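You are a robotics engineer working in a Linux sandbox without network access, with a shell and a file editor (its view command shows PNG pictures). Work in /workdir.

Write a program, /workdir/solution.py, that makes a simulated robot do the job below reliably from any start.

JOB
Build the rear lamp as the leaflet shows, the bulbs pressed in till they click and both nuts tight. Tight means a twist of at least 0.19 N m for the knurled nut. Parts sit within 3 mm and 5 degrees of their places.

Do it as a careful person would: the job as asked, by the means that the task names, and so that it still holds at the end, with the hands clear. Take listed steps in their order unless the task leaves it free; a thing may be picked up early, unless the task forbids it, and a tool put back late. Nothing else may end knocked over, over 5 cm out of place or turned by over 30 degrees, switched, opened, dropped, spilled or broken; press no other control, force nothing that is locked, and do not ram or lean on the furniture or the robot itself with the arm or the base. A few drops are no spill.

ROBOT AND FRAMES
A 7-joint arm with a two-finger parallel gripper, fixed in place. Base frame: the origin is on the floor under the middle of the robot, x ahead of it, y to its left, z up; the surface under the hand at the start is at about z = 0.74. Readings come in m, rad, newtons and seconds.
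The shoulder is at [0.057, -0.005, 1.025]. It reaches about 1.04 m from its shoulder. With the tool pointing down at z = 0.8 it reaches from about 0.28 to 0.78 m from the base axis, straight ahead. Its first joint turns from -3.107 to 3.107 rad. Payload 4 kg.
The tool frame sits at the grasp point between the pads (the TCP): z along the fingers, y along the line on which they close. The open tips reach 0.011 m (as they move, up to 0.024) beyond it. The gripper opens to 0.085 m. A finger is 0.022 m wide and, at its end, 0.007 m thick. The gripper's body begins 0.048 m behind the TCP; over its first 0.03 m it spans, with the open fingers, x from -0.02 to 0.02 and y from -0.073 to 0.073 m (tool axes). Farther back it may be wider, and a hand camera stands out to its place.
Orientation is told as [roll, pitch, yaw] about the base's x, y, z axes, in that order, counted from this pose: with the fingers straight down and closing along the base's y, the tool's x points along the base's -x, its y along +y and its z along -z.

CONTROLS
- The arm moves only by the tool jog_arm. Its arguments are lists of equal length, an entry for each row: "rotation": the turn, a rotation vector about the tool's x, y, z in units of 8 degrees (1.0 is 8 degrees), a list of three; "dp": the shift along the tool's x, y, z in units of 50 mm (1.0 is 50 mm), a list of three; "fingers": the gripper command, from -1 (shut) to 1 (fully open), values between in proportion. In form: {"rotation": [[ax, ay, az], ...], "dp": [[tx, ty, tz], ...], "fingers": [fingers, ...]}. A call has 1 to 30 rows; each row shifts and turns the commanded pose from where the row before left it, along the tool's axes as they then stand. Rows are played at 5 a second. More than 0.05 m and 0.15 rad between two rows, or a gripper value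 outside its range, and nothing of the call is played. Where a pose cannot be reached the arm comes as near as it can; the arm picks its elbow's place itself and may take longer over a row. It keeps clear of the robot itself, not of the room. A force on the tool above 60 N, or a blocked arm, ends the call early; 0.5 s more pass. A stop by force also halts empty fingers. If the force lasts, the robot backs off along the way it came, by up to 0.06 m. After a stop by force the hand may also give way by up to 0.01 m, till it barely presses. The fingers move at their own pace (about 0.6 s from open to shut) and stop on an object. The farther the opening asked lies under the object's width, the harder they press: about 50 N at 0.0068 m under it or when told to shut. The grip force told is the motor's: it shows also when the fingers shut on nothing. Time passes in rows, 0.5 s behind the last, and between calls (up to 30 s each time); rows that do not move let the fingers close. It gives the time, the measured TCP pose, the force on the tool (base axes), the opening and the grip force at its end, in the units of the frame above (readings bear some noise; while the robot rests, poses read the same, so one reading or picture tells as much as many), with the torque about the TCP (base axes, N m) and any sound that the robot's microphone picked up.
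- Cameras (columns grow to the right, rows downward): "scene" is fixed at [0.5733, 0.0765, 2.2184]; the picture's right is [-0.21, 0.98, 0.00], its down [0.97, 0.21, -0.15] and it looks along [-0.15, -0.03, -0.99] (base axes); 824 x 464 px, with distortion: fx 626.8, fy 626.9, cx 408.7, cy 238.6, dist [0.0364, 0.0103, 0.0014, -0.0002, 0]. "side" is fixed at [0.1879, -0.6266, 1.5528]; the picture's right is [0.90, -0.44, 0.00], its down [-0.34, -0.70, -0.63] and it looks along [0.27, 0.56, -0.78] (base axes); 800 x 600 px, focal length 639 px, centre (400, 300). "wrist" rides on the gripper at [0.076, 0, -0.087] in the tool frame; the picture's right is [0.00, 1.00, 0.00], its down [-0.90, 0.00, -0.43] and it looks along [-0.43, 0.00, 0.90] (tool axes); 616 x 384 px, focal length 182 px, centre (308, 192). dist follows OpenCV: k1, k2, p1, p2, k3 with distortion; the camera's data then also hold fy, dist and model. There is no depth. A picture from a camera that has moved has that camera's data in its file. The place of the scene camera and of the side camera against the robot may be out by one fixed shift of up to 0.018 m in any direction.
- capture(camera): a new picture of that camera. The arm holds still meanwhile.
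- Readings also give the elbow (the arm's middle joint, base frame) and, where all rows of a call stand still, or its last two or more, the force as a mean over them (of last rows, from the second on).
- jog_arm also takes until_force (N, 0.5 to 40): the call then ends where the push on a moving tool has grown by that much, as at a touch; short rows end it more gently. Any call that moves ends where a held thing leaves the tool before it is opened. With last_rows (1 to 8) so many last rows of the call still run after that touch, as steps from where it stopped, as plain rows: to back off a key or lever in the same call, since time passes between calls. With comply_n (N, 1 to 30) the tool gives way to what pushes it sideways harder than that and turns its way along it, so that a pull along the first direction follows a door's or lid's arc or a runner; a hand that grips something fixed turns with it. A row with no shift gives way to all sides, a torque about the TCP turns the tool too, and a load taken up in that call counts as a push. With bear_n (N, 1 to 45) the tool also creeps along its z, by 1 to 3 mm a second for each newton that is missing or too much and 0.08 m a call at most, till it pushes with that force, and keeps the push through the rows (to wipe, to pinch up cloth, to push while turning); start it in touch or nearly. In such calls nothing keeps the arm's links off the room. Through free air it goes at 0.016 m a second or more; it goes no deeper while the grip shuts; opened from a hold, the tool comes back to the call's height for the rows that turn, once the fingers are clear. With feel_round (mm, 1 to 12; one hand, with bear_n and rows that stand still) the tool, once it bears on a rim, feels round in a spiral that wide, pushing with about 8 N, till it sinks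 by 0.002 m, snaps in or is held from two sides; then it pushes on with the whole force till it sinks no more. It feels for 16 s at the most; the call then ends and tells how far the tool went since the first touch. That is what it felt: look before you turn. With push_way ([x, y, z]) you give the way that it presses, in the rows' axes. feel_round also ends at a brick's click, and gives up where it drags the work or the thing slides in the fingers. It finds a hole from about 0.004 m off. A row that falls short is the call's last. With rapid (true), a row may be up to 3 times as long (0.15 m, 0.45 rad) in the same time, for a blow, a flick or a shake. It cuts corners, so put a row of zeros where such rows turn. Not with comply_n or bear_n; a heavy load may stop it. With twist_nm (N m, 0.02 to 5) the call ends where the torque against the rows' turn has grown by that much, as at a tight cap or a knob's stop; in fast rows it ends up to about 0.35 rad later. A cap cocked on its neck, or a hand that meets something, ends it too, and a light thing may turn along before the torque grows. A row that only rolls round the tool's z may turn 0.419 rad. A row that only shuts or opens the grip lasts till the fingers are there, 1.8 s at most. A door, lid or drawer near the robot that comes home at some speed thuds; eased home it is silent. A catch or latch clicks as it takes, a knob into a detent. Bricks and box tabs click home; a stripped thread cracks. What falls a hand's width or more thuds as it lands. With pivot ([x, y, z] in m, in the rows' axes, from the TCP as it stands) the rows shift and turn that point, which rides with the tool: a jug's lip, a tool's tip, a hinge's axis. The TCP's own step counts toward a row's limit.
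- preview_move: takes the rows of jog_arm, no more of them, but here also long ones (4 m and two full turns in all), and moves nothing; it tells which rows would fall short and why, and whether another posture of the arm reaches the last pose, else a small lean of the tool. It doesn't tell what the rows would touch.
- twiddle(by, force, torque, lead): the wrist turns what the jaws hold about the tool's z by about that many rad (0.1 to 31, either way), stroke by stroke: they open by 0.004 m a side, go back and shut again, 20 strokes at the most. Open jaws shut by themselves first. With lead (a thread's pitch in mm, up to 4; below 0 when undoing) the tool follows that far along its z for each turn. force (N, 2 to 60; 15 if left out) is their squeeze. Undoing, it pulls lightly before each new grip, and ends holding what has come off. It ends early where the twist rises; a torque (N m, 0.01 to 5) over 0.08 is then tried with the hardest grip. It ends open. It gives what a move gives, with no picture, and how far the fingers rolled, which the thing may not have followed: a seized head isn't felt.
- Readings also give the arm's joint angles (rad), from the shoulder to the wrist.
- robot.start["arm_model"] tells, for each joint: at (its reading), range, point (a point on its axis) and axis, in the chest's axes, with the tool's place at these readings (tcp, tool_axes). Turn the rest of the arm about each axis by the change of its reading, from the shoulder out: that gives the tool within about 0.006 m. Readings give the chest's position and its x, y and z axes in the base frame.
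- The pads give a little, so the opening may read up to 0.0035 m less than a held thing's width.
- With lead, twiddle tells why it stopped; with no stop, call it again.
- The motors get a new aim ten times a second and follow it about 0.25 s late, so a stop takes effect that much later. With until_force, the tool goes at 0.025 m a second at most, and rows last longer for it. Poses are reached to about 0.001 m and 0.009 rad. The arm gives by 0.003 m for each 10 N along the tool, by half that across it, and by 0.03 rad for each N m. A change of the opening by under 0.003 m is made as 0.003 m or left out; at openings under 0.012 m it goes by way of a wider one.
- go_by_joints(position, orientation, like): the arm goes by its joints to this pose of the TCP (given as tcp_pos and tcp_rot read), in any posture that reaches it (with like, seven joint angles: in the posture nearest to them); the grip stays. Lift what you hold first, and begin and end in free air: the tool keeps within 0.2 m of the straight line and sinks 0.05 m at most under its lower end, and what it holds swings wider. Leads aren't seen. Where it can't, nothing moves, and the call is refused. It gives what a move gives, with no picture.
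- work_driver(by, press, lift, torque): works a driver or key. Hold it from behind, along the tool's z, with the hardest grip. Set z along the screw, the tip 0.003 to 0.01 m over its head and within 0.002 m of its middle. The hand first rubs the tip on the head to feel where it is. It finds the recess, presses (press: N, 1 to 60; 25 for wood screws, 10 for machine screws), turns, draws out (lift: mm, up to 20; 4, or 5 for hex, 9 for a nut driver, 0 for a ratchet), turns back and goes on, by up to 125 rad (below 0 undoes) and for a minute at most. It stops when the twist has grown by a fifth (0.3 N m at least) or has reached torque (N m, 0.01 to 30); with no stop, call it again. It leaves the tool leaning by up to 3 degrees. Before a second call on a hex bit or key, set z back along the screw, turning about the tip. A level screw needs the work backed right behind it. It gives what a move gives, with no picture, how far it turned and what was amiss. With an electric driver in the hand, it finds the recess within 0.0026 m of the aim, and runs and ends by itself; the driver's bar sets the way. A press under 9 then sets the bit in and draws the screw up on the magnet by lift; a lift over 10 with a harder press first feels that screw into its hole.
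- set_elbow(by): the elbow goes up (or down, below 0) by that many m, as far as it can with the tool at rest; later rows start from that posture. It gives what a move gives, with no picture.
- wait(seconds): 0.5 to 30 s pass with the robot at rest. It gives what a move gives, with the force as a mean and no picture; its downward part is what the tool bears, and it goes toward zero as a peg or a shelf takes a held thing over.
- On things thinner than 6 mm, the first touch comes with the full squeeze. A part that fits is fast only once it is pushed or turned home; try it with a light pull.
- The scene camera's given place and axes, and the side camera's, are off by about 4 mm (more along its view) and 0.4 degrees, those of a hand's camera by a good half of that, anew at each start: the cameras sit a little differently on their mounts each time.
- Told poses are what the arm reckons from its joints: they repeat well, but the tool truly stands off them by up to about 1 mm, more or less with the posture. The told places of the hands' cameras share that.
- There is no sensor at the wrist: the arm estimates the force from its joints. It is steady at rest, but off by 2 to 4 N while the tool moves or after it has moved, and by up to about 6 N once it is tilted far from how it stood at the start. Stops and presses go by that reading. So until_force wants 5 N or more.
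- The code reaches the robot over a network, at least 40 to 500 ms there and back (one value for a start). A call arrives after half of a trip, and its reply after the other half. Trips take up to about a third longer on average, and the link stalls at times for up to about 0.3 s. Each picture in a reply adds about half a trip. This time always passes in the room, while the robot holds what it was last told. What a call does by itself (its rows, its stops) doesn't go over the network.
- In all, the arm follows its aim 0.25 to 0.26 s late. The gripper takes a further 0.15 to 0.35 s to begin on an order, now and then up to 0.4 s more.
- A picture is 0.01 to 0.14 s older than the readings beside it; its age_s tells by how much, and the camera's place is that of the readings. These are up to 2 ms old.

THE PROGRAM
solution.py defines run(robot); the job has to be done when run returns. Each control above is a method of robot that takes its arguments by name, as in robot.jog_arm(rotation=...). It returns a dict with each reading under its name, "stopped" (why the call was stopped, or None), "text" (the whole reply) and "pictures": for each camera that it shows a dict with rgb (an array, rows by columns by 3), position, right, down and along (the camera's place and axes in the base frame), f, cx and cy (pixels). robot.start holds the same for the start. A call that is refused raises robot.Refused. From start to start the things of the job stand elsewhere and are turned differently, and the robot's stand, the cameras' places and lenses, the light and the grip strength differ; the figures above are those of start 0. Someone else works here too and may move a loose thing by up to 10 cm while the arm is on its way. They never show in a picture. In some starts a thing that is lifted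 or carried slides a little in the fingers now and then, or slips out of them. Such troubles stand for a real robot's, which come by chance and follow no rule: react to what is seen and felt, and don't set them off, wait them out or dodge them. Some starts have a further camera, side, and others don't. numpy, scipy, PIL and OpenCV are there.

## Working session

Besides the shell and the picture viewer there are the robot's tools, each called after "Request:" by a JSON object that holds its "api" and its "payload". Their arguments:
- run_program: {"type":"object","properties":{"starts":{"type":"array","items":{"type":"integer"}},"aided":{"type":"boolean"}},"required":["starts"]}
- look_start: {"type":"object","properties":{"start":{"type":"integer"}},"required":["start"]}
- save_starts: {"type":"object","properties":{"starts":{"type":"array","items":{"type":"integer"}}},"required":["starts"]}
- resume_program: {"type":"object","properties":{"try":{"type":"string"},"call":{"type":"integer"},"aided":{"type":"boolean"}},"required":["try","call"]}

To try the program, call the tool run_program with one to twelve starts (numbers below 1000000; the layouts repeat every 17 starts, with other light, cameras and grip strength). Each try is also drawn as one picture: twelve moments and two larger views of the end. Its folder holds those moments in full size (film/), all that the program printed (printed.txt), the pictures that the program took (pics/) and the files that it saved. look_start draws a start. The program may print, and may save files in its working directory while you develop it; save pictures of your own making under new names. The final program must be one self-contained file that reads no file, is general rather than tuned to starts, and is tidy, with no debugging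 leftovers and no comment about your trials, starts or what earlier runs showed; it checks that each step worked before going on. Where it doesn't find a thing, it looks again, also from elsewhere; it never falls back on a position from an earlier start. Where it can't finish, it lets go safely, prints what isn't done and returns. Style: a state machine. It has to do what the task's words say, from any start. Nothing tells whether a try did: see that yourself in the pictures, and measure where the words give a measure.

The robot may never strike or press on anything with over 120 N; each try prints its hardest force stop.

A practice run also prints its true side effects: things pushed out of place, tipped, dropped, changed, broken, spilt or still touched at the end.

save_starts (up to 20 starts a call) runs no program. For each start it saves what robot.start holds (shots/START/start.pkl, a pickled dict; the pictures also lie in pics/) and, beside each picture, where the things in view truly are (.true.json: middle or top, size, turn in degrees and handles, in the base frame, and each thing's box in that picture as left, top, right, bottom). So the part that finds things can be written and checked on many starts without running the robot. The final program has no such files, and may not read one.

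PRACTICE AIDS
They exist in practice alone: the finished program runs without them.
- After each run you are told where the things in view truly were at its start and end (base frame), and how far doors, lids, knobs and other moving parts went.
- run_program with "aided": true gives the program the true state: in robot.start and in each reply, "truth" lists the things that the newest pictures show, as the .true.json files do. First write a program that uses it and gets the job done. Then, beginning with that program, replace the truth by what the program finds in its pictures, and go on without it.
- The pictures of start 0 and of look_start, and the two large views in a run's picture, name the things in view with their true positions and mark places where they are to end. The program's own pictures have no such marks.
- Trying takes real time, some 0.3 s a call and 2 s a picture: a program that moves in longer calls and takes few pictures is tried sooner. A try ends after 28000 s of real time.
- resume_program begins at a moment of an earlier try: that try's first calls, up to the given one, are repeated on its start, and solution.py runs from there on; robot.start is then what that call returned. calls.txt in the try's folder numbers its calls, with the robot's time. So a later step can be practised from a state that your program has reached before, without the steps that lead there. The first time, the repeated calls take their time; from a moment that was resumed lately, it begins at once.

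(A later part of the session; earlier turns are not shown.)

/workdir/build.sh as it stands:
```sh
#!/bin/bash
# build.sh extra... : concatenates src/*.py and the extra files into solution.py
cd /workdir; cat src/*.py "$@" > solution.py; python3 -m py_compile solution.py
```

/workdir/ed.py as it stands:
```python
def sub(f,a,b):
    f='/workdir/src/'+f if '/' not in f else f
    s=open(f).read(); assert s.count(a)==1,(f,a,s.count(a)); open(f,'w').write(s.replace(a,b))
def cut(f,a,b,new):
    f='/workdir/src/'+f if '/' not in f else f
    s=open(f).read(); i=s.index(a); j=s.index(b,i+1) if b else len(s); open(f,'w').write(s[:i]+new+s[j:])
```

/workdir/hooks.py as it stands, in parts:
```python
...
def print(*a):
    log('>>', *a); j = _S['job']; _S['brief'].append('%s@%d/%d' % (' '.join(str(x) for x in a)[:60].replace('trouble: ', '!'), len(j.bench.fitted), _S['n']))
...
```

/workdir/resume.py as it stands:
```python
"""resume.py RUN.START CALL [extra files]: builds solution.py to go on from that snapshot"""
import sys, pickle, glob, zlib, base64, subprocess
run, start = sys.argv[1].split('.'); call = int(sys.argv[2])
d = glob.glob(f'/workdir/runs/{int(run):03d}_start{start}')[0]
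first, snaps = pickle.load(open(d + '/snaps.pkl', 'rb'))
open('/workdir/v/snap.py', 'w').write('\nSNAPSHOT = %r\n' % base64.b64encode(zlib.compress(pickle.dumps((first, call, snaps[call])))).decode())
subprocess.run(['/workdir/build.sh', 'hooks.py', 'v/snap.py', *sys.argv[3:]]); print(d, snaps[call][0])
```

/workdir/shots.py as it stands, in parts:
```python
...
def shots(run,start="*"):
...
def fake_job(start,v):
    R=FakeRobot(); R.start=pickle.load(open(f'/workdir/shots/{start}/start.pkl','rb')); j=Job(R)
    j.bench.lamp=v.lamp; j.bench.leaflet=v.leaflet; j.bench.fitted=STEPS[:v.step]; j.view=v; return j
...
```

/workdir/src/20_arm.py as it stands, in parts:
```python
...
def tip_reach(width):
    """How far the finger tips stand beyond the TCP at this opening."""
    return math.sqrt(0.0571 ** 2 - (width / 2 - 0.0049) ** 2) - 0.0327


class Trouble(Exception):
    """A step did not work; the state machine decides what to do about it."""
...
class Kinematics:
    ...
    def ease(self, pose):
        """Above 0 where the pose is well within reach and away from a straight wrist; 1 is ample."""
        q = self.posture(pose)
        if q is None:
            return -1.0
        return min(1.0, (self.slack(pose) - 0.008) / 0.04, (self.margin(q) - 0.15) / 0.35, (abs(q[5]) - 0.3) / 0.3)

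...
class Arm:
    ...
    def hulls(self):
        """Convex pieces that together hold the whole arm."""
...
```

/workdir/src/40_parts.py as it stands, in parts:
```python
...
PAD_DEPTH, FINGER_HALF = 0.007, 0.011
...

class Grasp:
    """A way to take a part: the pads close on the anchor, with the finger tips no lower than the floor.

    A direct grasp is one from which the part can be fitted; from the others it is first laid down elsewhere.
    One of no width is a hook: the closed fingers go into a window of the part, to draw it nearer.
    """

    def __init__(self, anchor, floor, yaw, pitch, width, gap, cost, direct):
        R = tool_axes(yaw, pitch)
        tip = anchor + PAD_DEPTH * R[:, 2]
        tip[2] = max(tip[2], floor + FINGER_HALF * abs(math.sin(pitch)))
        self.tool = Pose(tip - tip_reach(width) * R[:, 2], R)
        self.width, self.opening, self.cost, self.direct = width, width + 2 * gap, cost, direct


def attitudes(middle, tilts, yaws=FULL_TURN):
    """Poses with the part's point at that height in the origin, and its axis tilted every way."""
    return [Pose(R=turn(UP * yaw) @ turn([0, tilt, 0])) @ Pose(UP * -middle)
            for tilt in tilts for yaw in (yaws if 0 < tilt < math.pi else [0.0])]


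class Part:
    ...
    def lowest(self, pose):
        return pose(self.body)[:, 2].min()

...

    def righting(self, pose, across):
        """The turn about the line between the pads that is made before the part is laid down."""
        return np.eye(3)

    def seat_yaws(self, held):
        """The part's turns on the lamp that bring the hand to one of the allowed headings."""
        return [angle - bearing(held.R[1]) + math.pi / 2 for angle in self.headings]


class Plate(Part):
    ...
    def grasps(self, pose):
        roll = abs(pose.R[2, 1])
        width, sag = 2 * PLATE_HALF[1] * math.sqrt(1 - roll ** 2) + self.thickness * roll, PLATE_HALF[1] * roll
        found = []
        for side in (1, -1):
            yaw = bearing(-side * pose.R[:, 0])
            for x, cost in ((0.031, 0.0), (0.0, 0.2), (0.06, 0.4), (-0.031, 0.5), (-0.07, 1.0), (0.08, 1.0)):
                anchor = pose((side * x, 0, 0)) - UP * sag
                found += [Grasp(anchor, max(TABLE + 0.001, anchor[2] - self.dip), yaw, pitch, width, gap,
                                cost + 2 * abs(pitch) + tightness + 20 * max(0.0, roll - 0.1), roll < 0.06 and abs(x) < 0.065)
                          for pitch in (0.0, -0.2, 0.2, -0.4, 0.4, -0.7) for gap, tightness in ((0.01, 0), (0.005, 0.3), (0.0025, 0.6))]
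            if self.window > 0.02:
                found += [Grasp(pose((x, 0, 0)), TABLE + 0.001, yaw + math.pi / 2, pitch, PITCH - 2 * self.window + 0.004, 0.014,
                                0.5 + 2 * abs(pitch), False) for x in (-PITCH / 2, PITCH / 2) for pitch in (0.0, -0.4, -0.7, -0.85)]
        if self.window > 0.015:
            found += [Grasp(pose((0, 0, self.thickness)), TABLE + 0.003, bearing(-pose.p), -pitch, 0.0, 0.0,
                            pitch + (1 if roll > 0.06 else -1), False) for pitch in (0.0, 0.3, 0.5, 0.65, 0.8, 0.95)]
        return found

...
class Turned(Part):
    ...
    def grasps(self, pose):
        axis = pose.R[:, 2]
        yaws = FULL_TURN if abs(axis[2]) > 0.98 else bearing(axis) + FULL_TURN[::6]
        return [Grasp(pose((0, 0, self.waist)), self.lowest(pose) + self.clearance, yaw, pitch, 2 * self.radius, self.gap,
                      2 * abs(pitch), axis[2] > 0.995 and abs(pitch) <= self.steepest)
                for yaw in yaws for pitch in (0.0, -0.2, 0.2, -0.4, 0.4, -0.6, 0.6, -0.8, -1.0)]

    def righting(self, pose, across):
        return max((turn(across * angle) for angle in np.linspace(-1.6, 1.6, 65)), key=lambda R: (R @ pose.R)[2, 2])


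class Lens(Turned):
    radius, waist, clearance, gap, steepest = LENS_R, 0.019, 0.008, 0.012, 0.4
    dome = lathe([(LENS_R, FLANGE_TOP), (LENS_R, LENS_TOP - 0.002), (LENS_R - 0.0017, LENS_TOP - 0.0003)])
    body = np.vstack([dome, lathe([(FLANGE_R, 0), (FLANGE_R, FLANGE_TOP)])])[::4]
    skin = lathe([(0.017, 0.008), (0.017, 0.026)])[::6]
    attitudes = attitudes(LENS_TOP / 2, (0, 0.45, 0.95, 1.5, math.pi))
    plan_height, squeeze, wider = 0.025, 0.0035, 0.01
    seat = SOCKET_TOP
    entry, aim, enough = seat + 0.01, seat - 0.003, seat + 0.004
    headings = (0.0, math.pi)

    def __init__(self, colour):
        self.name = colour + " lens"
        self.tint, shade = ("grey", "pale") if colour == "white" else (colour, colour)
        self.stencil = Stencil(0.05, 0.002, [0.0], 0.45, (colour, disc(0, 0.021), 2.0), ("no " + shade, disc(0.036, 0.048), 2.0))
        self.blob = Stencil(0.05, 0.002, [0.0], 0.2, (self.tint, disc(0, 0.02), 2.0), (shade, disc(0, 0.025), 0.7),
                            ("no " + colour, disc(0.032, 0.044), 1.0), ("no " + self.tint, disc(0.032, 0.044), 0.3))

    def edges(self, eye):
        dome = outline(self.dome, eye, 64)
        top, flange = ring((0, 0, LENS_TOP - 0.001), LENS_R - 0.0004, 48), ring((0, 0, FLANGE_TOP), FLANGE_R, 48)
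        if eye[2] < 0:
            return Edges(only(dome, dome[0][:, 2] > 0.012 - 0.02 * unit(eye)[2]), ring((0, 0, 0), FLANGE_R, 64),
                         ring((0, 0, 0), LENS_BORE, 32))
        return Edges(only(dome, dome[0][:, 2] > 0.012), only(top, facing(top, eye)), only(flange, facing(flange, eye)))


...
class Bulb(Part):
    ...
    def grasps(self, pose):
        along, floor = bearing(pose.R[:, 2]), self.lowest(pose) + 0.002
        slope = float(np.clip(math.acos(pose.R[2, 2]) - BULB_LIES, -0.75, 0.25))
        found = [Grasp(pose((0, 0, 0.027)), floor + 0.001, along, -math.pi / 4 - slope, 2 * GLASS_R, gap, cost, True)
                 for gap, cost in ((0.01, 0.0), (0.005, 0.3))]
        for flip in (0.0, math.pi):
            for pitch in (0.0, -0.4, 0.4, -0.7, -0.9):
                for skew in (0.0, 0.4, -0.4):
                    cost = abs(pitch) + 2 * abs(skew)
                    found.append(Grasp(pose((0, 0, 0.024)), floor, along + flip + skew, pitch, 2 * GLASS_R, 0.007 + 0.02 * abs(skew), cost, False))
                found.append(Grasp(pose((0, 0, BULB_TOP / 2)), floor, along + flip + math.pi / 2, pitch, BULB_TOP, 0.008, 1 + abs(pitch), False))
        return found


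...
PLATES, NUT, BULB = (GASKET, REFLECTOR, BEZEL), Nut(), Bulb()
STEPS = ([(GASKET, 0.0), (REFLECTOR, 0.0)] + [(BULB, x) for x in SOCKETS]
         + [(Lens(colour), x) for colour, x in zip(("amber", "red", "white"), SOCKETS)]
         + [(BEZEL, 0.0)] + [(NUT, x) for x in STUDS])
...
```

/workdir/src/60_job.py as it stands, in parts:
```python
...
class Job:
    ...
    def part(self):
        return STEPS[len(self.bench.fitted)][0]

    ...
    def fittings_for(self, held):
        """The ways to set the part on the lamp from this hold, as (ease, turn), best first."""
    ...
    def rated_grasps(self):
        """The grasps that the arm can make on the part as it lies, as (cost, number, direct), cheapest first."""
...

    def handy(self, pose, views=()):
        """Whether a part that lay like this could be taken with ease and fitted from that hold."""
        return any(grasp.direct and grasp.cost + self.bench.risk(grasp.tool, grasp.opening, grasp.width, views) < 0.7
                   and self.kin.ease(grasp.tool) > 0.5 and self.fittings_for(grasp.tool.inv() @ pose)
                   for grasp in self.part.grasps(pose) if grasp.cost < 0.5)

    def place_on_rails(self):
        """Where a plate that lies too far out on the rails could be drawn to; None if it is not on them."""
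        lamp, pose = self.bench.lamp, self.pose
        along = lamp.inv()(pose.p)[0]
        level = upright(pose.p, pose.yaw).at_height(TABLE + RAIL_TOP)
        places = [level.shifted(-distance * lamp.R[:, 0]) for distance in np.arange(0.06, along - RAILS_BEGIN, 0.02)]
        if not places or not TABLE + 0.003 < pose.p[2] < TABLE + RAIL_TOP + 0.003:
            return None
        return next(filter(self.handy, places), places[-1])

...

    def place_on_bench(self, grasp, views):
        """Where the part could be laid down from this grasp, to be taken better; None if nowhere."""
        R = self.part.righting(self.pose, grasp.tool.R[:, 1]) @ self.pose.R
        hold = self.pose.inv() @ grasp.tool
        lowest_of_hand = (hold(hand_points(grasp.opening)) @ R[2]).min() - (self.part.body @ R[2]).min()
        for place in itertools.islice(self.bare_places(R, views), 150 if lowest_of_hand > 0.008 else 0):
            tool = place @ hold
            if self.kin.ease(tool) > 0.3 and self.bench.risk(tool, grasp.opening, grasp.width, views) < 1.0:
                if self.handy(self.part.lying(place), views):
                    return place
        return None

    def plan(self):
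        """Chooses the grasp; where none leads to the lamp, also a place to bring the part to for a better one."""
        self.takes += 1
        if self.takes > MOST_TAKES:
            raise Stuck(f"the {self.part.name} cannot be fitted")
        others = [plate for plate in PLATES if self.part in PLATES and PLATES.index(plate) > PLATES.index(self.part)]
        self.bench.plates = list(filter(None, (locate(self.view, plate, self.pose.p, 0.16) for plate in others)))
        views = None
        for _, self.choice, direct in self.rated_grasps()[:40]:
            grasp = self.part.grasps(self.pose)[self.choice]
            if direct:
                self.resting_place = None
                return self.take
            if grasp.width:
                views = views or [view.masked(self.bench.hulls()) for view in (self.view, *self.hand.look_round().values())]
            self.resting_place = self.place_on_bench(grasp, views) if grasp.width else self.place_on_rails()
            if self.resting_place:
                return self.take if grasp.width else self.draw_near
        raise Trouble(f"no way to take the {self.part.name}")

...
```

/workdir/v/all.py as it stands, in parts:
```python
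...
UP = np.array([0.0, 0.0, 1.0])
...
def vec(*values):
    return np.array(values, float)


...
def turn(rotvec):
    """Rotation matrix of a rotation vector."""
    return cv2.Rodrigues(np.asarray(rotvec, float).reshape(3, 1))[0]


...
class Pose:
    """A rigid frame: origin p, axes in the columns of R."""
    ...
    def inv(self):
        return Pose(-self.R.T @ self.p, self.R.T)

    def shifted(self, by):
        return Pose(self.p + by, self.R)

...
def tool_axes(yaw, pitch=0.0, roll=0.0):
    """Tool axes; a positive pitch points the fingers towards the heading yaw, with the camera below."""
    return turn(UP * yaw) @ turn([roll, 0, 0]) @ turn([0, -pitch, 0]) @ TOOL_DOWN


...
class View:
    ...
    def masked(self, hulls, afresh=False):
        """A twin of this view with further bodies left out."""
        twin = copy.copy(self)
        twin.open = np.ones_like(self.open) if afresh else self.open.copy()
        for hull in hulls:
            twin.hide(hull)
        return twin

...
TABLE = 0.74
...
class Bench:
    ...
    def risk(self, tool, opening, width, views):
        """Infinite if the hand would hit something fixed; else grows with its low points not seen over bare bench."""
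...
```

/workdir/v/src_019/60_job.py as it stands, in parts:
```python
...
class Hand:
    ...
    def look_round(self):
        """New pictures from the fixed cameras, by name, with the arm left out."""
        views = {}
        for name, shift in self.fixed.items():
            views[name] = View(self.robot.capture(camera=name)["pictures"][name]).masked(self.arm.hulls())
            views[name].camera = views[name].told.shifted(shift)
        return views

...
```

Request:
{"api": "resume_program", "payload": {"try": "020_start16", "call": 459, "aided": true}}

```text
start 16: the program ran to its end; ended at 881 s after 125 calls; force stops 0; side effects: none; picture: runs/024_start16/film.png
truly, at the start (base frame, m): lamp gasket middle [0.315, 0.581, 0.756], turned 47.0 degrees; lamp reflector middle [0.254, 0.636, 0.762], turned 45.0 degrees; amber lens middle [0.401, 0.302, 0.756], turned 5.0 degrees; red lens middle [0.681, 0.398, 0.756], turned 44.0 degrees; white lens middle [0.621, 0.49, 0.756], turned 131.0 degrees; lamp bezel middle [0.165, 0.697, 0.757], turned 46.0 degrees; lamp bulb middle [0.488, 0.185, 0.749], turned -116.0 degrees; lamp bulb middle [0.767, 0.062, 0.749], turned -102.0 degrees; lamp bulb middle [0.738, 0.241, 0.749], turned -17.0 degrees; knurled nut middle [0.658, 0.105, 0.748], turned -104.0 degrees; knurled nut middle [0.319, 0.348, 0.748], turned 119.0 degrees
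truly, at the end (base frame, m): lamp gasket middle [0.488, 0.417, 0.774], turned 135.0 degrees; lamp reflector middle [0.488, 0.417, 0.784], turned -45.0 degrees; amber lens middle [0.444, 0.461, 0.802], turned -40.0 degrees; red lens middle [0.488, 0.417, 0.802], turned -32.0 degrees; white lens middle [0.72, 0.316, 0.765], turned 160.0 degrees; lamp bezel middle [0.165, 0.697, 0.757], turned 46.0 degrees; lamp bulb middle [0.532, 0.374, 0.791], turned -78.0 degrees; knurled nut middle [0.657, 0.104, 0.748], turned -105.0 degrees; knurled nut middle [0.319, 0.348, 0.748], turned 119.0 degrees
!no way to take the white lens@7/474; !no way to take the white lens@7/509; !no way to take the white lens@7/518; !no way to take the white lens@7/527; !no way to take the white lens@7/536; !no way to take the white lens@7/545; !no way to take the white lens@7/554; !no way to take the white lens@7/563; !no way to take the white lens@7/572; !no way to take the white lens@7/581; not done: fit the white lens, fit the bezel, fit the nut, fi@7/584
```

```bash
cd /workdir; grep -v "^      fit" runs/024_start16/log.txt | cut -c1-250 | head -70
```

```text
[find] step 7 call 459 shot 0 t=706 p=[0.618 0.489 0.823] q=[ 0.7  1.1 -0.1  0.7  0.1  1.1 -0.3]
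      fallen near [0.6208 0.4896 0.7401] -> [0.6878 0.4273 0.7591] [-0.0008 -0.009  -1.    ] [([0.688, 0.428, 0.756], 180)] cpu 3.2
      fallen near [0.6878 0.4275 0.7727] -> [0.688  0.4278 0.7591] [ 0.0147  0.0139 -0.9998] [([0.688, 0.428, 0.756], 180)] cpu 3.1
    found white lens [0.688  0.4278 0.7591] tilt 3.12 [([0.688, 0.428, 0.756], 180)] cpu 6.7
[plan] step 7 call 472 shot 4 t=722 p=[0.704 0.33  0.843] q=[ 0.4  0.9 -0.2  1.1  0.1  0.8  0.1]
>> trouble: no way to take the white lens
[recover] step 7 call 474 shot 6 t=722 p=[0.704 0.33  0.843] q=[ 0.4  0.9 -0.2  1.1  0.1  0.8  0.1]
[find] step 7 call 475 shot 6 t=728 p=[0.704 0.33  0.893] q=[ 0.4  0.9 -0.2  1.   0.1  0.9  0.1]
      fallen near [0.6878 0.4276 0.7727] -> [0.6879 0.4277 0.7588] [-0.0112  0.0177 -0.9998] [([0.688, 0.428, 0.756], 180)] cpu 3.0
    found white lens [0.6879 0.4277 0.7588] tilt 3.12 [([0.688, 0.428, 0.756], 180)] cpu 3.2
[plan] step 7 call 481 shot 8 t=734 p=[0.704 0.33  0.843] q=[ 0.4  0.9 -0.2  1.1  0.1  0.8  0.1]
    grasp 4 cost 0.80 risk 0.00 ease 1.00 pitch 0.40 w 0.046/0.070 rest [0.714  0.2993 0.7664] plates 0 cpu 0.5
[take] step 7 call 483 shot 10 t=734 p=[0.704 0.33  0.843] q=[ 0.4  0.9 -0.2  1.1  0.1  0.8  0.1]
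[lay_down] step 7 call 496 shot 12 t=758 p=[0.682 0.428 0.803] q=[ 0.5  1.1 -0.4  0.9  0.8  1.   2. ]
      #498 jog_arm t=767 p=[0.715, 0.2997, 0.7753] F=[0.5, -0.4, -0.9] T=[0.13, -0.14, 0.1] w=0.0508/34 stop='touch' heard=None 
[find] step 7 call 500 shot 12 t=769 p=[0.714 0.3   0.835] q=[-0.5  1.5 -1.2  1.6  0.4  0.   1.1]
      fallen near [0.714  0.2993 0.7664] -> [0.7196 0.3138 0.7668] [ 0.4666  0.8769 -0.1153] [([0.72, 0.316, 0.765], 97)] cpu 3.6
    found white lens [0.7196 0.3138 0.7668] tilt 1.69 [([0.72, 0.316, 0.765], 97)] cpu 3.9
[plan] step 7 call 507 shot 14 t=779 p=[0.713 0.2   0.843] q=[ 0.2  0.8 -0.   1.3 -0.   0.6  0.2]
>> trouble: no way to take the white lens
[recover] step 7 call 509 shot 16 t=779 p=[0.713 0.2   0.843] q=[ 0.2  0.8 -0.   1.3 -0.   0.6  0.2]
[find] step 7 call 510 shot 16 t=784 p=[0.713 0.2   0.893] q=[ 0.3  0.8 -0.   1.3 -0.   0.8  0.2]
      fallen near [0.7133 0.302  0.7684] -> [0.7195 0.314  0.7664] [ 0.4743  0.8726 -0.1169] [([0.72, 0.316, 0.765], 97)] cpu 3.1
    found white lens [0.7195 0.314  0.7664] tilt 1.69 [([0.72, 0.316, 0.765], 97)] cpu 3.5
[plan] step 7 call 516 shot 18 t=791 p=[0.713 0.202 0.844] q=[ 0.2  0.8 -0.1  1.3 -0.   0.6  0.2]
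>> trouble: no way to take the white lens
[recover] step 7 call 518 shot 20 t=791 p=[0.713 0.202 0.844] q=[ 0.2  0.8 -0.1  1.3 -0.   0.6  0.2]
[find] step 7 call 519 shot 20 t=796 p=[0.712 0.202 0.894] q=[ 0.2  0.8 -0.1  1.3 -0.   0.8  0.2]
      fallen near [0.713  0.3022 0.768 ] -> [0.7197 0.3138 0.767 ] [ 0.4712  0.8743 -0.1162] [([0.72, 0.316, 0.765], 97)] cpu 2.9
    found white lens [0.7197 0.3138 0.767 ] tilt 1.69 [([0.72, 0.316, 0.765], 97)] cpu 3.2
[plan] step 7 call 525 shot 22 t=802 p=[0.712 0.203 0.844] q=[ 0.2  0.8 -0.1  1.3 -0.   0.6  0.2]
>> trouble: no way to take the white lens
[recover] step 7 call 527 shot 24 t=802 p=[0.712 0.203 0.844] q=[ 0.2  0.8 -0.1  1.3 -0.   0.6  0.2]
[find] step 7 call 528 shot 24 t=808 p=[0.712 0.202 0.893] q=[ 0.2  0.8 -0.1  1.3 -0.   0.8  0.2]
      fallen near [0.7133 0.3019 0.7685] -> [0.7198 0.3135 0.7674] [ 0.4677  0.8763 -0.1151] [([0.72, 0.316, 0.765], 97)] cpu 3.0
    found white lens [0.7198 0.3135 0.7674] tilt 1.69 [([0.72, 0.316, 0.765], 97)] cpu 3.4
[plan] step 7 call 534 shot 26 t=814 p=[0.712 0.203 0.844] q=[ 0.2  0.8 -0.1  1.3  0.   0.6  0.2]
>> trouble: no way to take the white lens
[recover] step 7 call 536 shot 28 t=814 p=[0.712 0.203 0.844] q=[ 0.2  0.8 -0.1  1.3  0.   0.6  0.2]
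[find] step 7 call 537 shot 28 t=819 p=[0.712 0.202 0.894] q=[ 0.2  0.8 -0.1  1.3  0.   0.8  0.2]
      fallen near [0.7134 0.3016 0.7689] -> [0.7195 0.314  0.7662] [ 0.4705  0.875  -0.1142] [([0.72, 0.316, 0.765], 97)] cpu 3.2
    found white lens [0.7195 0.314  0.7662] tilt 1.69 [([0.72, 0.316, 0.765], 97)] cpu 3.6
[plan] step 7 call 543 shot 30 t=825 p=[0.712 0.202 0.844] q=[ 0.2  0.8 -0.1  1.3 -0.   0.6  0.2]
>> trouble: no way to take the white lens
[recover] step 7 call 545 shot 32 t=825 p=[0.712 0.202 0.844] q=[ 0.2  0.8 -0.1  1.3 -0.   0.6  0.2]
[find] step 7 call 546 shot 32 t=831 p=[0.712 0.202 0.894] q=[ 0.2  0.8 -0.1  1.3 -0.   0.8  0.2]
      fallen near [0.7131 0.3021 0.7677] -> [0.7196 0.3137 0.7672] [ 0.4712  0.8745 -0.1152] [([0.72, 0.316, 0.765], 97)] cpu 3.2
    found white lens [0.7196 0.3137 0.7672] tilt 1.69 [([0.72, 0.316, 0.765], 97)] cpu 3.5
[plan] step 7 call 552 shot 34 t=837 p=[0.712 0.202 0.844] q=[ 0.2  0.8 -0.1  1.3  0.   0.6  0.2]
>> trouble: no way to take the white lens
[recover] step 7 call 554 shot 36 t=837 p=[0.712 0.202 0.844] q=[ 0.2  0.8 -0.1  1.3  0.   0.6  0.2]
[find] step 7 call 555 shot 36 t=843 p=[0.712 0.203 0.894] q=[ 0.2  0.8 -0.1  1.3  0.   0.8  0.2]
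      fallen near [0.7133 0.3019 0.7687] -> [0.7196 0.314  0.767 ] [ 0.4672  0.8767 -0.1149] [([0.72, 0.316, 0.765], 97)] cpu 3.2
    found white lens [0.7196 0.314  0.767 ] tilt 1.69 [([0.72, 0.316, 0.765], 97)] cpu 3.5
[plan] step 7 call 561 shot 38 t=849 p=[0.712 0.202 0.844] q=[ 0.2  0.8 -0.1  1.3  0.   0.6  0.1]
>> trouble: no way to take the white lens
[recover] step 7 call 563 shot 40 t=849 p=[0.712 0.202 0.844] q=[ 0.2  0.8 -0.1  1.3  0.   0.6  0.1]
[find] step 7 call 564 shot 40 t=854 p=[0.712 0.202 0.894] q=[ 0.2  0.8 -0.1  1.3  0.   0.8  0.1]
      fallen near [0.7132 0.3021 0.7686] -> [0.7195 0.3139 0.7666] [ 0.4733  0.8734 -0.115 ] [([0.72, 0.316, 0.765], 97)] cpu 3.0
    found white lens [0.7195 0.3139 0.7666] tilt 1.69 [([0.72, 0.316, 0.765], 97)] cpu 3.3
[plan] step 7 call 570 shot 42 t=860 p=[0.712 0.202 0.845] q=[ 0.2  0.8 -0.1  1.3  0.   0.6  0.1]
>> trouble: no way to take the white lens
[recover] step 7 call 572 shot 44 t=860 p=[0.712 0.202 0.845] q=[ 0.2  0.8 -0.1  1.3  0.   0.6  0.1]
[find] step 7 call 573 shot 44 t=866 p=[0.712 0.202 0.894] q=[ 0.2  0.8 -0.1  1.3  0.   0.8  0.1]
      fallen near [0.7131 0.3021 0.7682] -> [0.7196 0.3139 0.7668] [ 0.471   0.8747 -0.1147] [([0.72, 0.316, 0.765], 97)] cpu 3.2
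    found white lens [0.7196 0.3139 0.7668] tilt 1.69 [([0.72, 0.316, 0.765], 97)] cpu 3.5
[plan] step 7 call 579 shot 46 t=872 p=[0.712 0.202 0.844] q=[ 0.2  0.8 -0.1  1.3  0.   0.6  0.1]
>> trouble: no way to take the white lens
[give_up] step 7 call 581 shot 48 t=872 p=[0.712 0.202 0.844] q=[ 0.2  0.8 -0.1  1.3  0.   0.6  0.1]
[withdraw] step 7 call 582 shot 48 t=877 p=[0.712 0.202 0.894] q=[ 0.2  0.8 -0.1  1.3  0.   0.8  0.1]
```

```bash
cd /workdir; python3 - <<'E'
from ed import *
cut('40_parts.py','class Grasp:','def attitudes','''class Grasp:
    """A way to take a part: the pads close on the anchor, with the finger tips no lower than the floor.

    From a direct grasp the part can be fitted; from the others it is first laid down elsewhere, and from one
    that rights it a part that lies on its side can be stood up. A grasp of no width is a hook: the closed
    fingers go into a window of the part, to draw it nearer.
    """

    def __init__(self, anchor, floor, yaw, pitch, width, gap, cost, direct=False, rights=False):
        R = tool_axes(yaw, pitch)
        tip = anchor + PAD_DEPTH * R[:, 2]
        tip[2] = max(tip[2], floor + FINGER_HALF * abs(math.sin(pitch)))
        self.tool = Pose(tip - tip_reach(width) * R[:, 2], R)
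        self.width, self.opening, self.cost, self.direct, self.rights = width, width + 2 * gap, cost, direct, rights


''')
cut('40_parts.py','    def righting(self, pose, across):\n        """','    def seat_yaws','''    def layings(self, pose):
        """The turns about the line between the pads that may be made before the part is laid down, best first."""
        return [lambda across: np.eye(3)]

''')
cut('40_parts.py','''        return [Grasp(pose((0, 0, self.waist))''','class Lens','''        return [Grasp(pose((0, 0, self.waist)), self.lowest(pose) + self.clearance, yaw, pitch, 2 * self.radius, self.gap,
                      2 * abs(pitch), axis[2] > 0.995 and abs(pitch) <= self.steepest,
                      axis[2] < 0.7 and tool_axes(yaw, pitch)[:, 2] @ axis < -0.7)
                for yaw in yaws for pitch in (0.0, -0.2, 0.2, -0.4, 0.4, -0.6, 0.6, -0.8, -1.0)]

    def lying(self, pose):
        return super().lying(pose) if pose.R[2, 2] > 0.7 else pose

    def layings(self, pose):
        def turned_to(tilt, across):
            axis = pose.R[:, 2]
            return turn(across * (tilt - math.atan2(axis @ np.cross(across, UP), axis[2])))

        return [functools.partial(turned_to, tilt) for tilt in (0.0, 0.3, -0.3, 1.6, -1.6) if math.cos(tilt) > pose.R[2, 2] - 0.4]


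''')
sub('40_parts.py','''0.5 + 2 * abs(pitch), False) for x''','''0.5 + 2 * abs(pitch)) for x''')
sub('40_parts.py','''(1 if roll > 0.06 else -1), False)''','''(1 if roll > 0.06 else -1))''')
sub('40_parts.py','''0.02 * abs(skew), cost, False))''','''0.02 * abs(skew), cost))''')
sub('40_parts.py','''1 + abs(pitch), False))''','''1 + abs(pitch)))''')
cut('60_job.py','    def handy(','    def place_on_rails','''    def handy(self, pose, views=()):
        """Whether a part that lay like this could be taken with ease, and fitted or stood up from that hold."""
        return any(self.bench.risk(grasp.tool, grasp.opening, grasp.width, views) + grasp.cost * grasp.direct < 0.7
                   and self.kin.ease(grasp.tool) > 0.5 and (grasp.rights or self.fittings_for(grasp.tool.inv() @ pose))
                   for grasp in self.part.grasps(pose) if grasp.rights or grasp.direct and grasp.cost < 0.5)

''')
sub('60_job.py','''    def place_on_bench(self, grasp, views):''','''    def place_on_bench(self, grasp, laying, views):''')
sub('60_job.py','''        R = self.part.righting(self.pose, grasp.tool.R[:, 1]) @ self.pose.R
''','''        R = laying(grasp.tool.R[:, 1]) @ self.pose.R
''')
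cut('60_job.py','''        views = None
''','''        raise Trouble(f"no way''','''        views, grasps = None, self.part.grasps(self.pose)
        for laying, (_, self.choice, direct) in itertools.product(self.part.layings(self.pose), self.rated_grasps()[:40]):
            grasp = grasps[self.choice]
            if direct:
                self.resting_place = None
                return self.take
            if grasp.width:
                views = views or [view.masked(self.bench.hulls()) for view in (self.view, *self.hand.look_round().values())]
            self.resting_place = self.place_on_bench(grasp, laying, views) if grasp.width else self.place_on_rails()
            if self.resting_place:
                return self.take if grasp.width else self.draw_near
''')
E
cat > t32.py <<'E'
from shots import *
import time
V=shots(24,16); v=V[13]; j=fake_job(16,v); part=v.part
fixed={w.s['cam']:w for w in V[:16] if w.s['cam']!='wrist'}; j.hand.look_round=lambda:fixed
def trial(part,pose,step):
    j.bench.fitted=STEPS[:step]; j.pose=pose; out=[]
    for k in range(5):
        j.takes=0; t0=time.time()
        try: j.plan()
        except Trouble as e: out.append(str(e)+' %.1fs'%(time.time()-t0)); break
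        g=part.grasps(j.pose)[j.choice]
        if not j.resting_place: out.append('direct'); break
        T=j.resting_place@j.pose.inv()@g.tool
        sp=lambda P:P.tilt*(1 if P.R[2,0]<0 else -1)
        out.append('%.1f>%.1f tilt %.1f at %s %.1fs'%(sp(g.tool),sp(T),math.acos(j.resting_place.R[2,2].clip(-1,1)),j.resting_place.p[:2].round(2),time.time()-t0)); j.pose=part.lying(j.resting_place)
    return ' | '.join(out)
for part,step,h in((v.part,7,0.016),(NUT,9,0.011)):
  for tilt in (math.pi,1.69 if step==7 else 1.57):
    for yaw in (0,1.6,3.1,4.7):
        P=Pose(R=turn(UP*yaw)@turn([0,tilt,0]))@Pose(UP*-h); P=P.shifted(vec(0.70,0.33,TABLE-part.lowest(P)))
        print(part.name,round(tilt,1),yaw,trial(part,P,step))
E
python3 t32.py
```

```text
white lens 3.1 0 -0.8>0.7 tilt 1.6 at [0.56 0.17] 2.1s | 0.4>-1.2 tilt 0.0 at [0.55 0.18] 0.2s | direct
white lens 3.1 1.6 -0.8>0.7 tilt 1.6 at [0.56 0.17] 1.6s | 0.4>-1.2 tilt 0.0 at [0.55 0.18] 0.3s | direct
white lens 3.1 3.1 -0.8>0.7 tilt 1.6 at [0.56 0.17] 1.0s | 0.4>-1.2 tilt 0.0 at [0.55 0.18] 0.1s | direct
white lens 3.1 4.7 -0.8>0.7 tilt 1.6 at [0.56 0.17] 1.2s | 0.4>-1.2 tilt 0.0 at [0.55 0.18] 0.2s | direct
white lens 1.7 0 0.2>0.3 tilt 1.6 at [0.54 0.2 ] 0.9s | 0.4>-1.2 tilt 0.0 at [0.55 0.18] 0.3s | direct
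white lens 1.7 1.6 0.2>0.3 tilt 1.6 at [0.56 0.17] 1.6s | 0.4>-1.2 tilt 0.0 at [0.55 0.18] 0.2s | direct
white lens 1.7 3.1 -0.6>0.8 tilt 0.3 at [0.68 0.39] 0.5s | direct
white lens 1.7 4.7 0.6>-1.1 tilt 0.0 at [0.68 0.4 ] 0.5s | direct
nut 3.1 0 -0.8>0.7 tilt 1.6 at [0.55 0.19] 1.4s | 0.6>-1.0 tilt 0.0 at [0.55 0.18] 0.2s | direct
nut 3.1 1.6 -0.8>0.7 tilt 1.6 at [0.55 0.19] 1.1s | 0.6>-1.0 tilt 0.0 at [0.55 0.18] 0.5s | direct
nut 3.1 3.1 -0.8>0.7 tilt 1.6 at [0.55 0.19] 1.8s | 0.6>-1.0 tilt 0.0 at [0.55 0.18] 0.3s | direct
nut 3.1 4.7 -0.8>0.7 tilt 1.6 at [0.55 0.19] 1.1s | 0.6>-1.0 tilt 0.0 at [0.55 0.18] 0.2s | direct
nut 1.6 0 0.2>0.2 tilt 1.6 at [0.55 0.19] 0.7s | 0.6>-1.0 tilt 0.0 at [0.55 0.18] 0.2s | direct
nut 1.6 1.6 0.4>0.4 tilt 1.6 at [0.55 0.19] 1.1s | 0.6>-1.0 tilt 0.0 at [0.55 0.18] 0.2s | direct
nut 1.6 3.1 -0.8>0.8 tilt 0.0 at [0.55 0.18] 1.0s | direct
nut 1.6 4.7 0.6>-1.0 tilt 0.0 at [0.55 0.18] 0.9s | direct
```

```bash
cd /workdir; python3 resume.py 20.16 459
```

```text
/workdir/runs/020_start16 find
```

Request:
{"api": "resume_program", "payload": {"try": "020_start16", "call": 459, "aided": true}}

```text
start 16: the program ran to its end; ended at 959 s after 99 calls; force stops 0; side effects: none; picture: runs/025_start16/film.png
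truly, at the start (base frame, m): lamp gasket middle [0.315, 0.581, 0.756], turned 47.0 degrees; lamp reflector middle [0.254, 0.636, 0.762], turned 45.0 degrees; amber lens middle [0.401, 0.302, 0.756], turned 5.0 degrees; red lens middle [0.681, 0.398, 0.756], turned 44.0 degrees; white lens middle [0.621, 0.49, 0.756], turned 131.0 degrees; lamp bezel middle [0.165, 0.697, 0.757], turned 46.0 degrees; lamp bulb middle [0.488, 0.185, 0.749], turned -116.0 degrees; lamp bulb middle [0.767, 0.062, 0.749], turned -102.0 degrees; lamp bulb middle [0.738, 0.241, 0.749], turned -17.0 degrees; knurled nut middle [0.658, 0.105, 0.748], turned -104.0 degrees; knurled nut middle [0.319, 0.348, 0.748], turned 119.0 degrees
truly, at the end (base frame, m): lamp gasket middle [0.488, 0.417, 0.774], turned 135.0 degrees; lamp reflector middle [0.488, 0.417, 0.784], turned -45.0 degrees; amber lens middle [0.444, 0.461, 0.802], turned -40.0 degrees; red lens middle [0.488, 0.417, 0.802], turned -32.0 degrees; white lens middle [0.688, 0.428, 0.756], turned -56.0 degrees; lamp bezel middle [0.165, 0.697, 0.757], turned 46.0 degrees; lamp bulb middle [0.532, 0.374, 0.791], turned -78.0 degrees; knurled nut middle [0.657, 0.104, 0.748], turned -105.0 degrees; knurled nut middle [0.319, 0.348, 0.748], turned 119.0 degrees
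!no way to take the white lens@7/474; !no way to take the white lens@7/483; !no way to take the white lens@7/492; !no way to take the white lens@7/501; !no way to take the white lens@7/510; !no way to take the white lens@7/519; !no way to take the white lens@7/528; !no way to take the white lens@7/537; !no way to take the white lens@7/546; !no way to take the white lens@7/555; not done: fit the white lens, fit the bezel, fit the nut, fi@7/558
```

```bash
cd /workdir; grep -v "^      fit" runs/025_start16/log.txt | cut -c1-250 | head -70;  grep -n "step 8 " runs/020_start6/log.txt | head -3; python3 resume.py 20.6 405
```

```text
[find] step 7 call 459 shot 0 t=706 p=[0.618 0.489 0.823] q=[ 0.7  1.1 -0.1  0.7  0.1  1.1 -0.3]
      fallen near [0.6208 0.4896 0.7401] -> [0.6877 0.4273 0.7595] [ 0.0018 -0.0077 -1.    ] [([0.688, 0.428, 0.756], 180)] cpu 2.9
      fallen near [0.6877 0.4274 0.773 ] -> [0.688  0.4278 0.7591] [ 0.0015  0.0109 -0.9999] [([0.688, 0.428, 0.756], 180)] cpu 3.1
    found white lens [0.688  0.4278 0.7591] tilt 3.13 [([0.688, 0.428, 0.756], 180)] cpu 6.4
[plan] step 7 call 472 shot 4 t=722 p=[0.704 0.33  0.843] q=[ 0.4  0.9 -0.2  1.1  0.1  0.8  0.1]
>> trouble: no way to take the white lens
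[recover] step 7 call 474 shot 6 t=722 p=[0.704 0.33  0.843] q=[ 0.4  0.9 -0.2  1.1  0.1  0.8  0.1]
[find] step 7 call 475 shot 6 t=739 p=[0.704 0.33  0.893] q=[ 0.4  0.9 -0.2  1.   0.1  0.9  0.1]
      fallen near [0.688  0.4276 0.7727] -> [0.6882 0.4276 0.7597] [ 0.003   0.0103 -0.9999] [([0.688, 0.428, 0.756], 180)] cpu 2.9
    found white lens [0.6882 0.4276 0.7597] tilt 3.13 [([0.688, 0.428, 0.756], 180)] cpu 3.1
[plan] step 7 call 481 shot 8 t=745 p=[0.704 0.33  0.844] q=[ 0.4  0.9 -0.2  1.1  0.1  0.8  0.1]
>> trouble: no way to take the white lens
[recover] step 7 call 483 shot 10 t=745 p=[0.704 0.33  0.844] q=[ 0.4  0.9 -0.2  1.1  0.1  0.8  0.1]
[find] step 7 call 484 shot 10 t=763 p=[0.704 0.33  0.893] q=[ 0.4  0.9 -0.2  1.   0.1  0.9  0.1]
      fallen near [0.6881 0.4274 0.7732] -> [0.6879 0.428  0.759 ] [-0.0122  0.0154 -0.9998] [([0.688, 0.428, 0.756], 180)] cpu 3.2
    found white lens [0.6879 0.428  0.759 ] tilt 3.12 [([0.688, 0.428, 0.756], 180)] cpu 3.4
[plan] step 7 call 490 shot 12 t=769 p=[0.704 0.33  0.843] q=[ 0.4  0.9 -0.2  1.1  0.1  0.8  0.1]
>> trouble: no way to take the white lens
[recover] step 7 call 492 shot 14 t=769 p=[0.704 0.33  0.843] q=[ 0.4  0.9 -0.2  1.1  0.1  0.8  0.1]
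[find] step 7 call 493 shot 14 t=789 p=[0.704 0.33  0.894] q=[ 0.4  0.9 -0.2  1.   0.1  0.9  0.1]
      fallen near [0.6881 0.4278 0.7725] -> [0.6881 0.4278 0.7592] [ 0.0087  0.0132 -0.9999] [([0.688, 0.428, 0.756], 180)] cpu 3.0
    found white lens [0.6881 0.4278 0.7592] tilt 3.13 [([0.688, 0.428, 0.756], 180)] cpu 3.2
[plan] step 7 call 499 shot 16 t=795 p=[0.704 0.33  0.843] q=[ 0.4  0.9 -0.2  1.1  0.1  0.8  0.1]
>> trouble: no way to take the white lens
[recover] step 7 call 501 shot 18 t=795 p=[0.704 0.33  0.843] q=[ 0.4  0.9 -0.2  1.1  0.1  0.8  0.1]
[find] step 7 call 502 shot 18 t=812 p=[0.704 0.33  0.894] q=[ 0.4  0.9 -0.2  1.   0.1  0.9  0.1]
      fallen near [0.6879 0.4276 0.7728] -> [0.688  0.4277 0.7597] [ 0.0022  0.0113 -0.9999] [([0.688, 0.428, 0.756], 180)] cpu 3.2
    found white lens [0.688  0.4277 0.7597] tilt 3.13 [([0.688, 0.428, 0.756], 180)] cpu 3.4
[plan] step 7 call 508 shot 20 t=818 p=[0.704 0.33  0.844] q=[ 0.4  0.9 -0.2  1.1  0.1  0.8  0.1]
>> trouble: no way to take the white lens
[recover] step 7 call 510 shot 22 t=818 p=[0.704 0.33  0.844] q=[ 0.4  0.9 -0.2  1.1  0.1  0.8  0.1]
[find] step 7 call 511 shot 22 t=836 p=[0.704 0.33  0.894] q=[ 0.4  0.9 -0.2  1.   0.1  0.9  0.1]
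      fallen near [0.688  0.4276 0.7732] -> [0.6882 0.4277 0.7594] [ 0.0028  0.0111 -0.9999] [([0.688, 0.428, 0.756], 180)] cpu 3.1
    found white lens [0.6882 0.4277 0.7594] tilt 3.13 [([0.688, 0.428, 0.756], 180)] cpu 3.3
[plan] step 7 call 517 shot 24 t=842 p=[0.704 0.33  0.844] q=[ 0.4  0.9 -0.2  1.1  0.1  0.8  0.1]
>> trouble: no way to take the white lens
[recover] step 7 call 519 shot 26 t=842 p=[0.704 0.33  0.844] q=[ 0.4  0.9 -0.2  1.1  0.1  0.8  0.1]
[find] step 7 call 520 shot 26 t=860 p=[0.704 0.33  0.894] q=[ 0.4  0.9 -0.2  1.   0.1  0.9  0.1]
      fallen near [0.6881 0.4276 0.773 ] -> [0.6878 0.4278 0.7588] [-0.0042  0.0205 -0.9998] [([0.688, 0.428, 0.756], 180)] cpu 3.3
    found white lens [0.6878 0.4278 0.7588] tilt 3.12 [([0.688, 0.428, 0.756], 180)] cpu 3.6
[plan] step 7 call 526 shot 28 t=866 p=[0.704 0.33  0.844] q=[ 0.4  0.9 -0.2  1.1  0.1  0.8  0.1]
>> trouble: no way to take the white lens
[recover] step 7 call 528 shot 30 t=866 p=[0.704 0.33  0.844] q=[ 0.4  0.9 -0.2  1.1  0.1  0.8  0.1]
[find] step 7 call 529 shot 30 t=885 p=[0.704 0.33  0.894] q=[ 0.4  0.9 -0.2  1.   0.1  0.9  0.1]
      fallen near [0.6879 0.4275 0.7724] -> [0.688  0.4276 0.7596] [-0.0033  0.0094 -0.9999] [([0.688, 0.428, 0.756], 180)] cpu 3.1
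    found white lens [0.688  0.4276 0.7596] tilt 3.13 [([0.688, 0.428, 0.756], 180)] cpu 3.4
[plan] step 7 call 535 shot 32 t=891 p=[0.704 0.329 0.845] q=[ 0.4  0.9 -0.2  1.1  0.1  0.8  0.1]
>> trouble: no way to take the white lens
[recover] step 7 call 537 shot 34 t=891 p=[0.704 0.329 0.845] q=[ 0.4  0.9 -0.2  1.1  0.1  0.8  0.1]
[find] step 7 call 538 shot 34 t=908 p=[0.704 0.329 0.895] q=[ 0.4  0.9 -0.2  1.   0.1  0.9  0.1]
      fallen near [0.6881 0.4275 0.7732] -> [0.688  0.4275 0.7595] [-0.0023  0.0068 -1.    ] [([0.688, 0.428, 0.756], 180)] cpu 3.0
    found white lens [0.688  0.4275 0.7595] tilt 3.13 [([0.688, 0.428, 0.756], 180)] cpu 3.3
[plan] step 7 call 544 shot 36 t=914 p=[0.704 0.329 0.844] q=[ 0.4  0.9 -0.2  1.1  0.2  0.8  0.1]
>> trouble: no way to take the white lens
[recover] step 7 call 546 shot 38 t=914 p=[0.704 0.329 0.844] q=[ 0.4  0.9 -0.2  1.1  0.2  0.8  0.1]
[find] step 7 call 547 shot 38 t=932 p=[0.703 0.33  0.894] q=[ 0.4  0.9 -0.2  1.   0.2  0.9  0.1]
      fallen near [0.6881 0.4274 0.773 ] -> [0.6881 0.4279 0.7591] [ 0.0017  0.0119 -0.9999] [([0.688, 0.428, 0.756], 180)] cpu 3.0
    found white lens [0.6881 0.4279 0.7591] tilt 3.13 [([0.688, 0.428, 0.756], 180)] cpu 3.3
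[plan] step 7 call 553 shot 40 t=938 p=[0.704 0.329 0.844] q=[ 0.4  0.9 -0.2  1.1  0.2  0.8  0.1]
>> trouble: no way to take the white lens
[give_up] step 7 call 555 shot 42 t=938 p=[0.704 0.329 0.844] q=[ 0.4  0.9 -0.2  1.1  0.2  0.8  0.1]
[withdraw] step 7 call 556 shot 42 t=955 p=[0.703 0.33  0.895] q=[ 0.4  0.9 -0.2  1.   0.2  0.9  0.1]
[report] step 7 call 558 shot 42 t=959 p=[0.505 0.227 1.12 ] q=[ 0.2  0.2 -0.3  1.5  0.   1.1  0.1]
>> not done: fit the white lens, fit the bezel, fit the nut, fit the nut, tighten the nuts
204:[find] step 8 call 405 shot 88 t=625 p=[0.496 0.339 0.877] q=[ 0.9  0.7  0.5  1.4 -0.3  1.1 -1.2]
206:[plan] step 8 call 411 shot 91 t=638 p=[0.178 0.662 0.844] q=[ 1.4  0.8 -0.1  1.4  0.1  0.6 -0.1]
208:[draw_near] step 8 call 411 shot 91 t=638 p=[0.178 0.662 0.844] q=[ 1.4  0.8 -0.1  1.4  0.1  0.6 -0.1]
/workdir/runs/020_start6 find
```

Request:
{"api": "resume_program", "payload": {"try": "020_start6", "call": 405, "aided": true}}

```text
start 6: the program ran to its end; ended at 1360 s after 192 calls; force stops 0; side effects: none; picture: runs/026_start6/film.png
truly, at the start (base frame, m): lamp gasket middle [0.294, 0.543, 0.756], turned 46.0 degrees; lamp reflector middle [0.219, 0.601, 0.762], turned 45.0 degrees; amber lens middle [0.622, 0.399, 0.756], turned 106.0 degrees; red lens middle [0.821, 0.365, 0.756], turned 4.0 degrees; white lens middle [0.52, 0.472, 0.756], turned 8.0 degrees; lamp bezel middle [0.178, 0.704, 0.755], turned 47.0 degrees; lamp bulb middle [0.67, 0.196, 0.749], turned -107.0 degrees; lamp bulb middle [0.617, 0.03, 0.749], turned -139.0 degrees; lamp bulb middle [0.327, 0.252, 0.749], turned 113.0 degrees; knurled nut middle [0.304, 0.348, 0.748], turned -96.0 degrees; knurled nut middle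 [0.579, 0.099, 0.748], turned 87.0 degrees
truly, at the end (base frame, m): lamp gasket middle [0.453, 0.383, 0.774], turned -45.0 degrees; lamp reflector middle [0.453, 0.383, 0.784], turned 135.0 degrees; amber lens middle [0.408, 0.427, 0.802], turned -120.0 degrees; red lens middle [0.453, 0.383, 0.802], turned -72.0 degrees; white lens middle [0.497, 0.339, 0.802], turned 145.0 degrees; lamp bezel middle [0.453, 0.383, 0.792], turned -45.0 degrees; knurled nut middle [0.541, 0.293, 0.803], turned -74.0 degrees; knurled nut middle [0.364, 0.47, 0.803], turned -59.0 degrees
the lamp is built@11/597
```

```bash
cd /workdir; grep -v "^      fit" runs/026_start6/log.txt | cut -c1-250 | head -40
```

```text
[find] step 8 call 405 shot 0 t=625 p=[0.496 0.339 0.877] q=[ 0.9  0.7  0.5  1.4 -0.3  1.1 -1.2]
    found bezel [0.1779 0.704  0.7553] tilt 0.22 [([0.178, 0.704, 0.755], 12)] cpu 5.7
[plan] step 8 call 411 shot 3 t=639 p=[0.178 0.662 0.845] q=[ 1.4  0.8 -0.1  1.4  0.1  0.6 -0.1]
    grasp 108 cost 0.50 risk 0.00 ease 0.93 pitch 0.00 w 0.018/0.046 rest [0.5793 0.4675 0.7526] plates 0 cpu 1.5
[take] step 8 call 413 shot 5 t=639 p=[0.178 0.662 0.845] q=[ 1.4  0.8 -0.1  1.4  0.1  0.6 -0.1]
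[lay_down] step 8 call 423 shot 7 t=657 p=[0.157 0.682 0.802] q=[ 1.3  1.2 -0.3  0.7  0.3  1.3  0.9]
      #425 jog_arm t=664 p=[0.5574, 0.4895, 0.764] F=[-0.4, -1.3, 2.2] T=[0.17, 0.09, 0.15] w=0.0159/59 stop='touch' heard=None 
[find] step 8 call 427 shot 7 t=667 p=[0.558 0.489 0.825] q=[ 0.8  1.2  0.   0.5 -0.   1.4  0.1]
    found bezel [0.5791 0.4672 0.7432] tilt 0.00 [([0.58, 0.467, 0.743], 0)] cpu 0.8
[plan] step 8 call 431 shot 8 t=671 p=[0.548 0.438 0.844] q=[ 0.7  0.8  0.   1.4 -0.   0.6  0. ]
    grasp 0 cost 0.00 risk 0.00 ease 0.73 pitch 0.00 w 0.058/0.078 rest None plates 0 cpu 1.0
[take] step 8 call 431 shot 8 t=671 p=[0.548 0.438 0.844] q=[ 0.7  0.8  0.   1.4 -0.   0.6  0. ]
[bring] step 8 call 440 shot 10 t=688 p=[0.557 0.488 0.79 ] q=[ 0.7  1.2 -0.3  0.6  0.3  1.3  1.5]
      held [-31.1   0.   16.3] now [-0.6 -0.   0.5] 0.4  TRUE [-1.  -1.3  0.6] 0
      held [-31.1   0.   16.3] now [-0.6 -0.   0.4] 0.4  TRUE [-0.8 -0.3  1.4] 0
    lined up [  0.6  -0.   49.2 125.6   0.3  49.5]
[insert] step 8 call 451 shot 12 t=700 p=[0.43  0.405 0.841] q=[ 0.6  0.8 -0.4  1.4  0.3  1.   1.3]
      height 49.5 (enough 25.0)
      #453 jog_arm t=706 p=[0.4297, 0.4054, 0.8089] F=[0.5, 0.4, -0.1] T=[-0.21, 0.08, 0.01] w=0.0581/59 stop='touch' heard=None 
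      held [-31.1   0.   16.3] now [-0.5 -0.1  0.4] 0.3  TRUE [-0.9 -1.2  0.8] 0
      height 17.2 (enough 25.0)
[check] step 8 call 457 shot 13 t=710 p=[0.43  0.406 0.869] q=[ 0.6  0.8 -0.4  1.4  0.3  1.1  1.3]
    seen [ 0.8 -0.8  0.4] 0.003 end_step
    true [[0.6, 0.4, 20.0, 0]]
[find] step 9 call 459 shot 14 t=711 p=[0.429 0.405 0.869] q=[ 0.6  0.8 -0.4  1.4  0.3  1.1  1.3]
    found nut [0.5787 0.0994 0.7471] tilt 0.00 [([0.304, 0.348, 0.748], 0), ([0.579, 0.099, 0.748], 0)] cpu 1.2
[plan] step 9 call 465 shot 17 t=720 p=[0.527 0.085 0.862] q=[ 0.3  0.6  0.1  1.7 -0.1  0.9  0.1]
    grasp 18 cost 0.00 risk 0.00 ease 1.00 pitch 0.00 w 0.026/0.044 rest None plates 0 cpu 0.4
[take] step 9 call 465 shot 17 t=720 p=[0.527 0.085 0.862] q=[ 0.3  0.6  0.1  1.7 -0.1  0.9  0.1]
[bring] step 9 call 475 shot 19 t=737 p=[0.579 0.1   0.8  ] q=[ 0.6  0.9  0.7  1.6 -0.6  1.  -1.8]
      held [-0.   0.  21.6] now [ 0.2 -0.   0.3] 0.4  TRUE [ 1.  -0.4  0.1] 1
      held [-0.   0.  21.6] now [0.2 0.  0.2] 0.5  TRUE [ 0.1 -0.5  0.3] 1
    lined up [125.4   0.4  38.3  99.3  15.2  38.3]
[insert] step 9 call 487 shot 21 t=757 p=[0.364 0.471 0.84 ] q=[ 0.7  0.8 -0.5  1.4  0.4  1.   1.6]
      height 38.3 (enough 32.0)
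      #489 jog_arm t=761 p=[0.3641, 0.4703, 0.8311] F=[0.4, -1.9, 0.2] T=[0.17, -0.2, 0.2] w=0.0259/16 stop='touch' heard=None 
      height 29.1 (enough 32.0)
[run_down] step 9 call 489 shot 21 t=761 p=[0.364 0.47  0.831] q=[ 0.7  0.9 -0.5  1.4  0.4  1.   1.6]
      #490 twiddle t=828 p=[0.3639, 0.4698, 0.8289] F=[1.6, 0.3, 0.3] T=[-0.06, 0.31, 0.19] w=0.0385/0 stop='' heard=None 17.802
      #491 twiddle t=887 p=[0.3641, 0.4703, 0.8277] F=[1.2, -2.0, -0.3] T=[0.19, 0.1, 0.01] w=0.0381/0 stop='' heard=None 12.566
```

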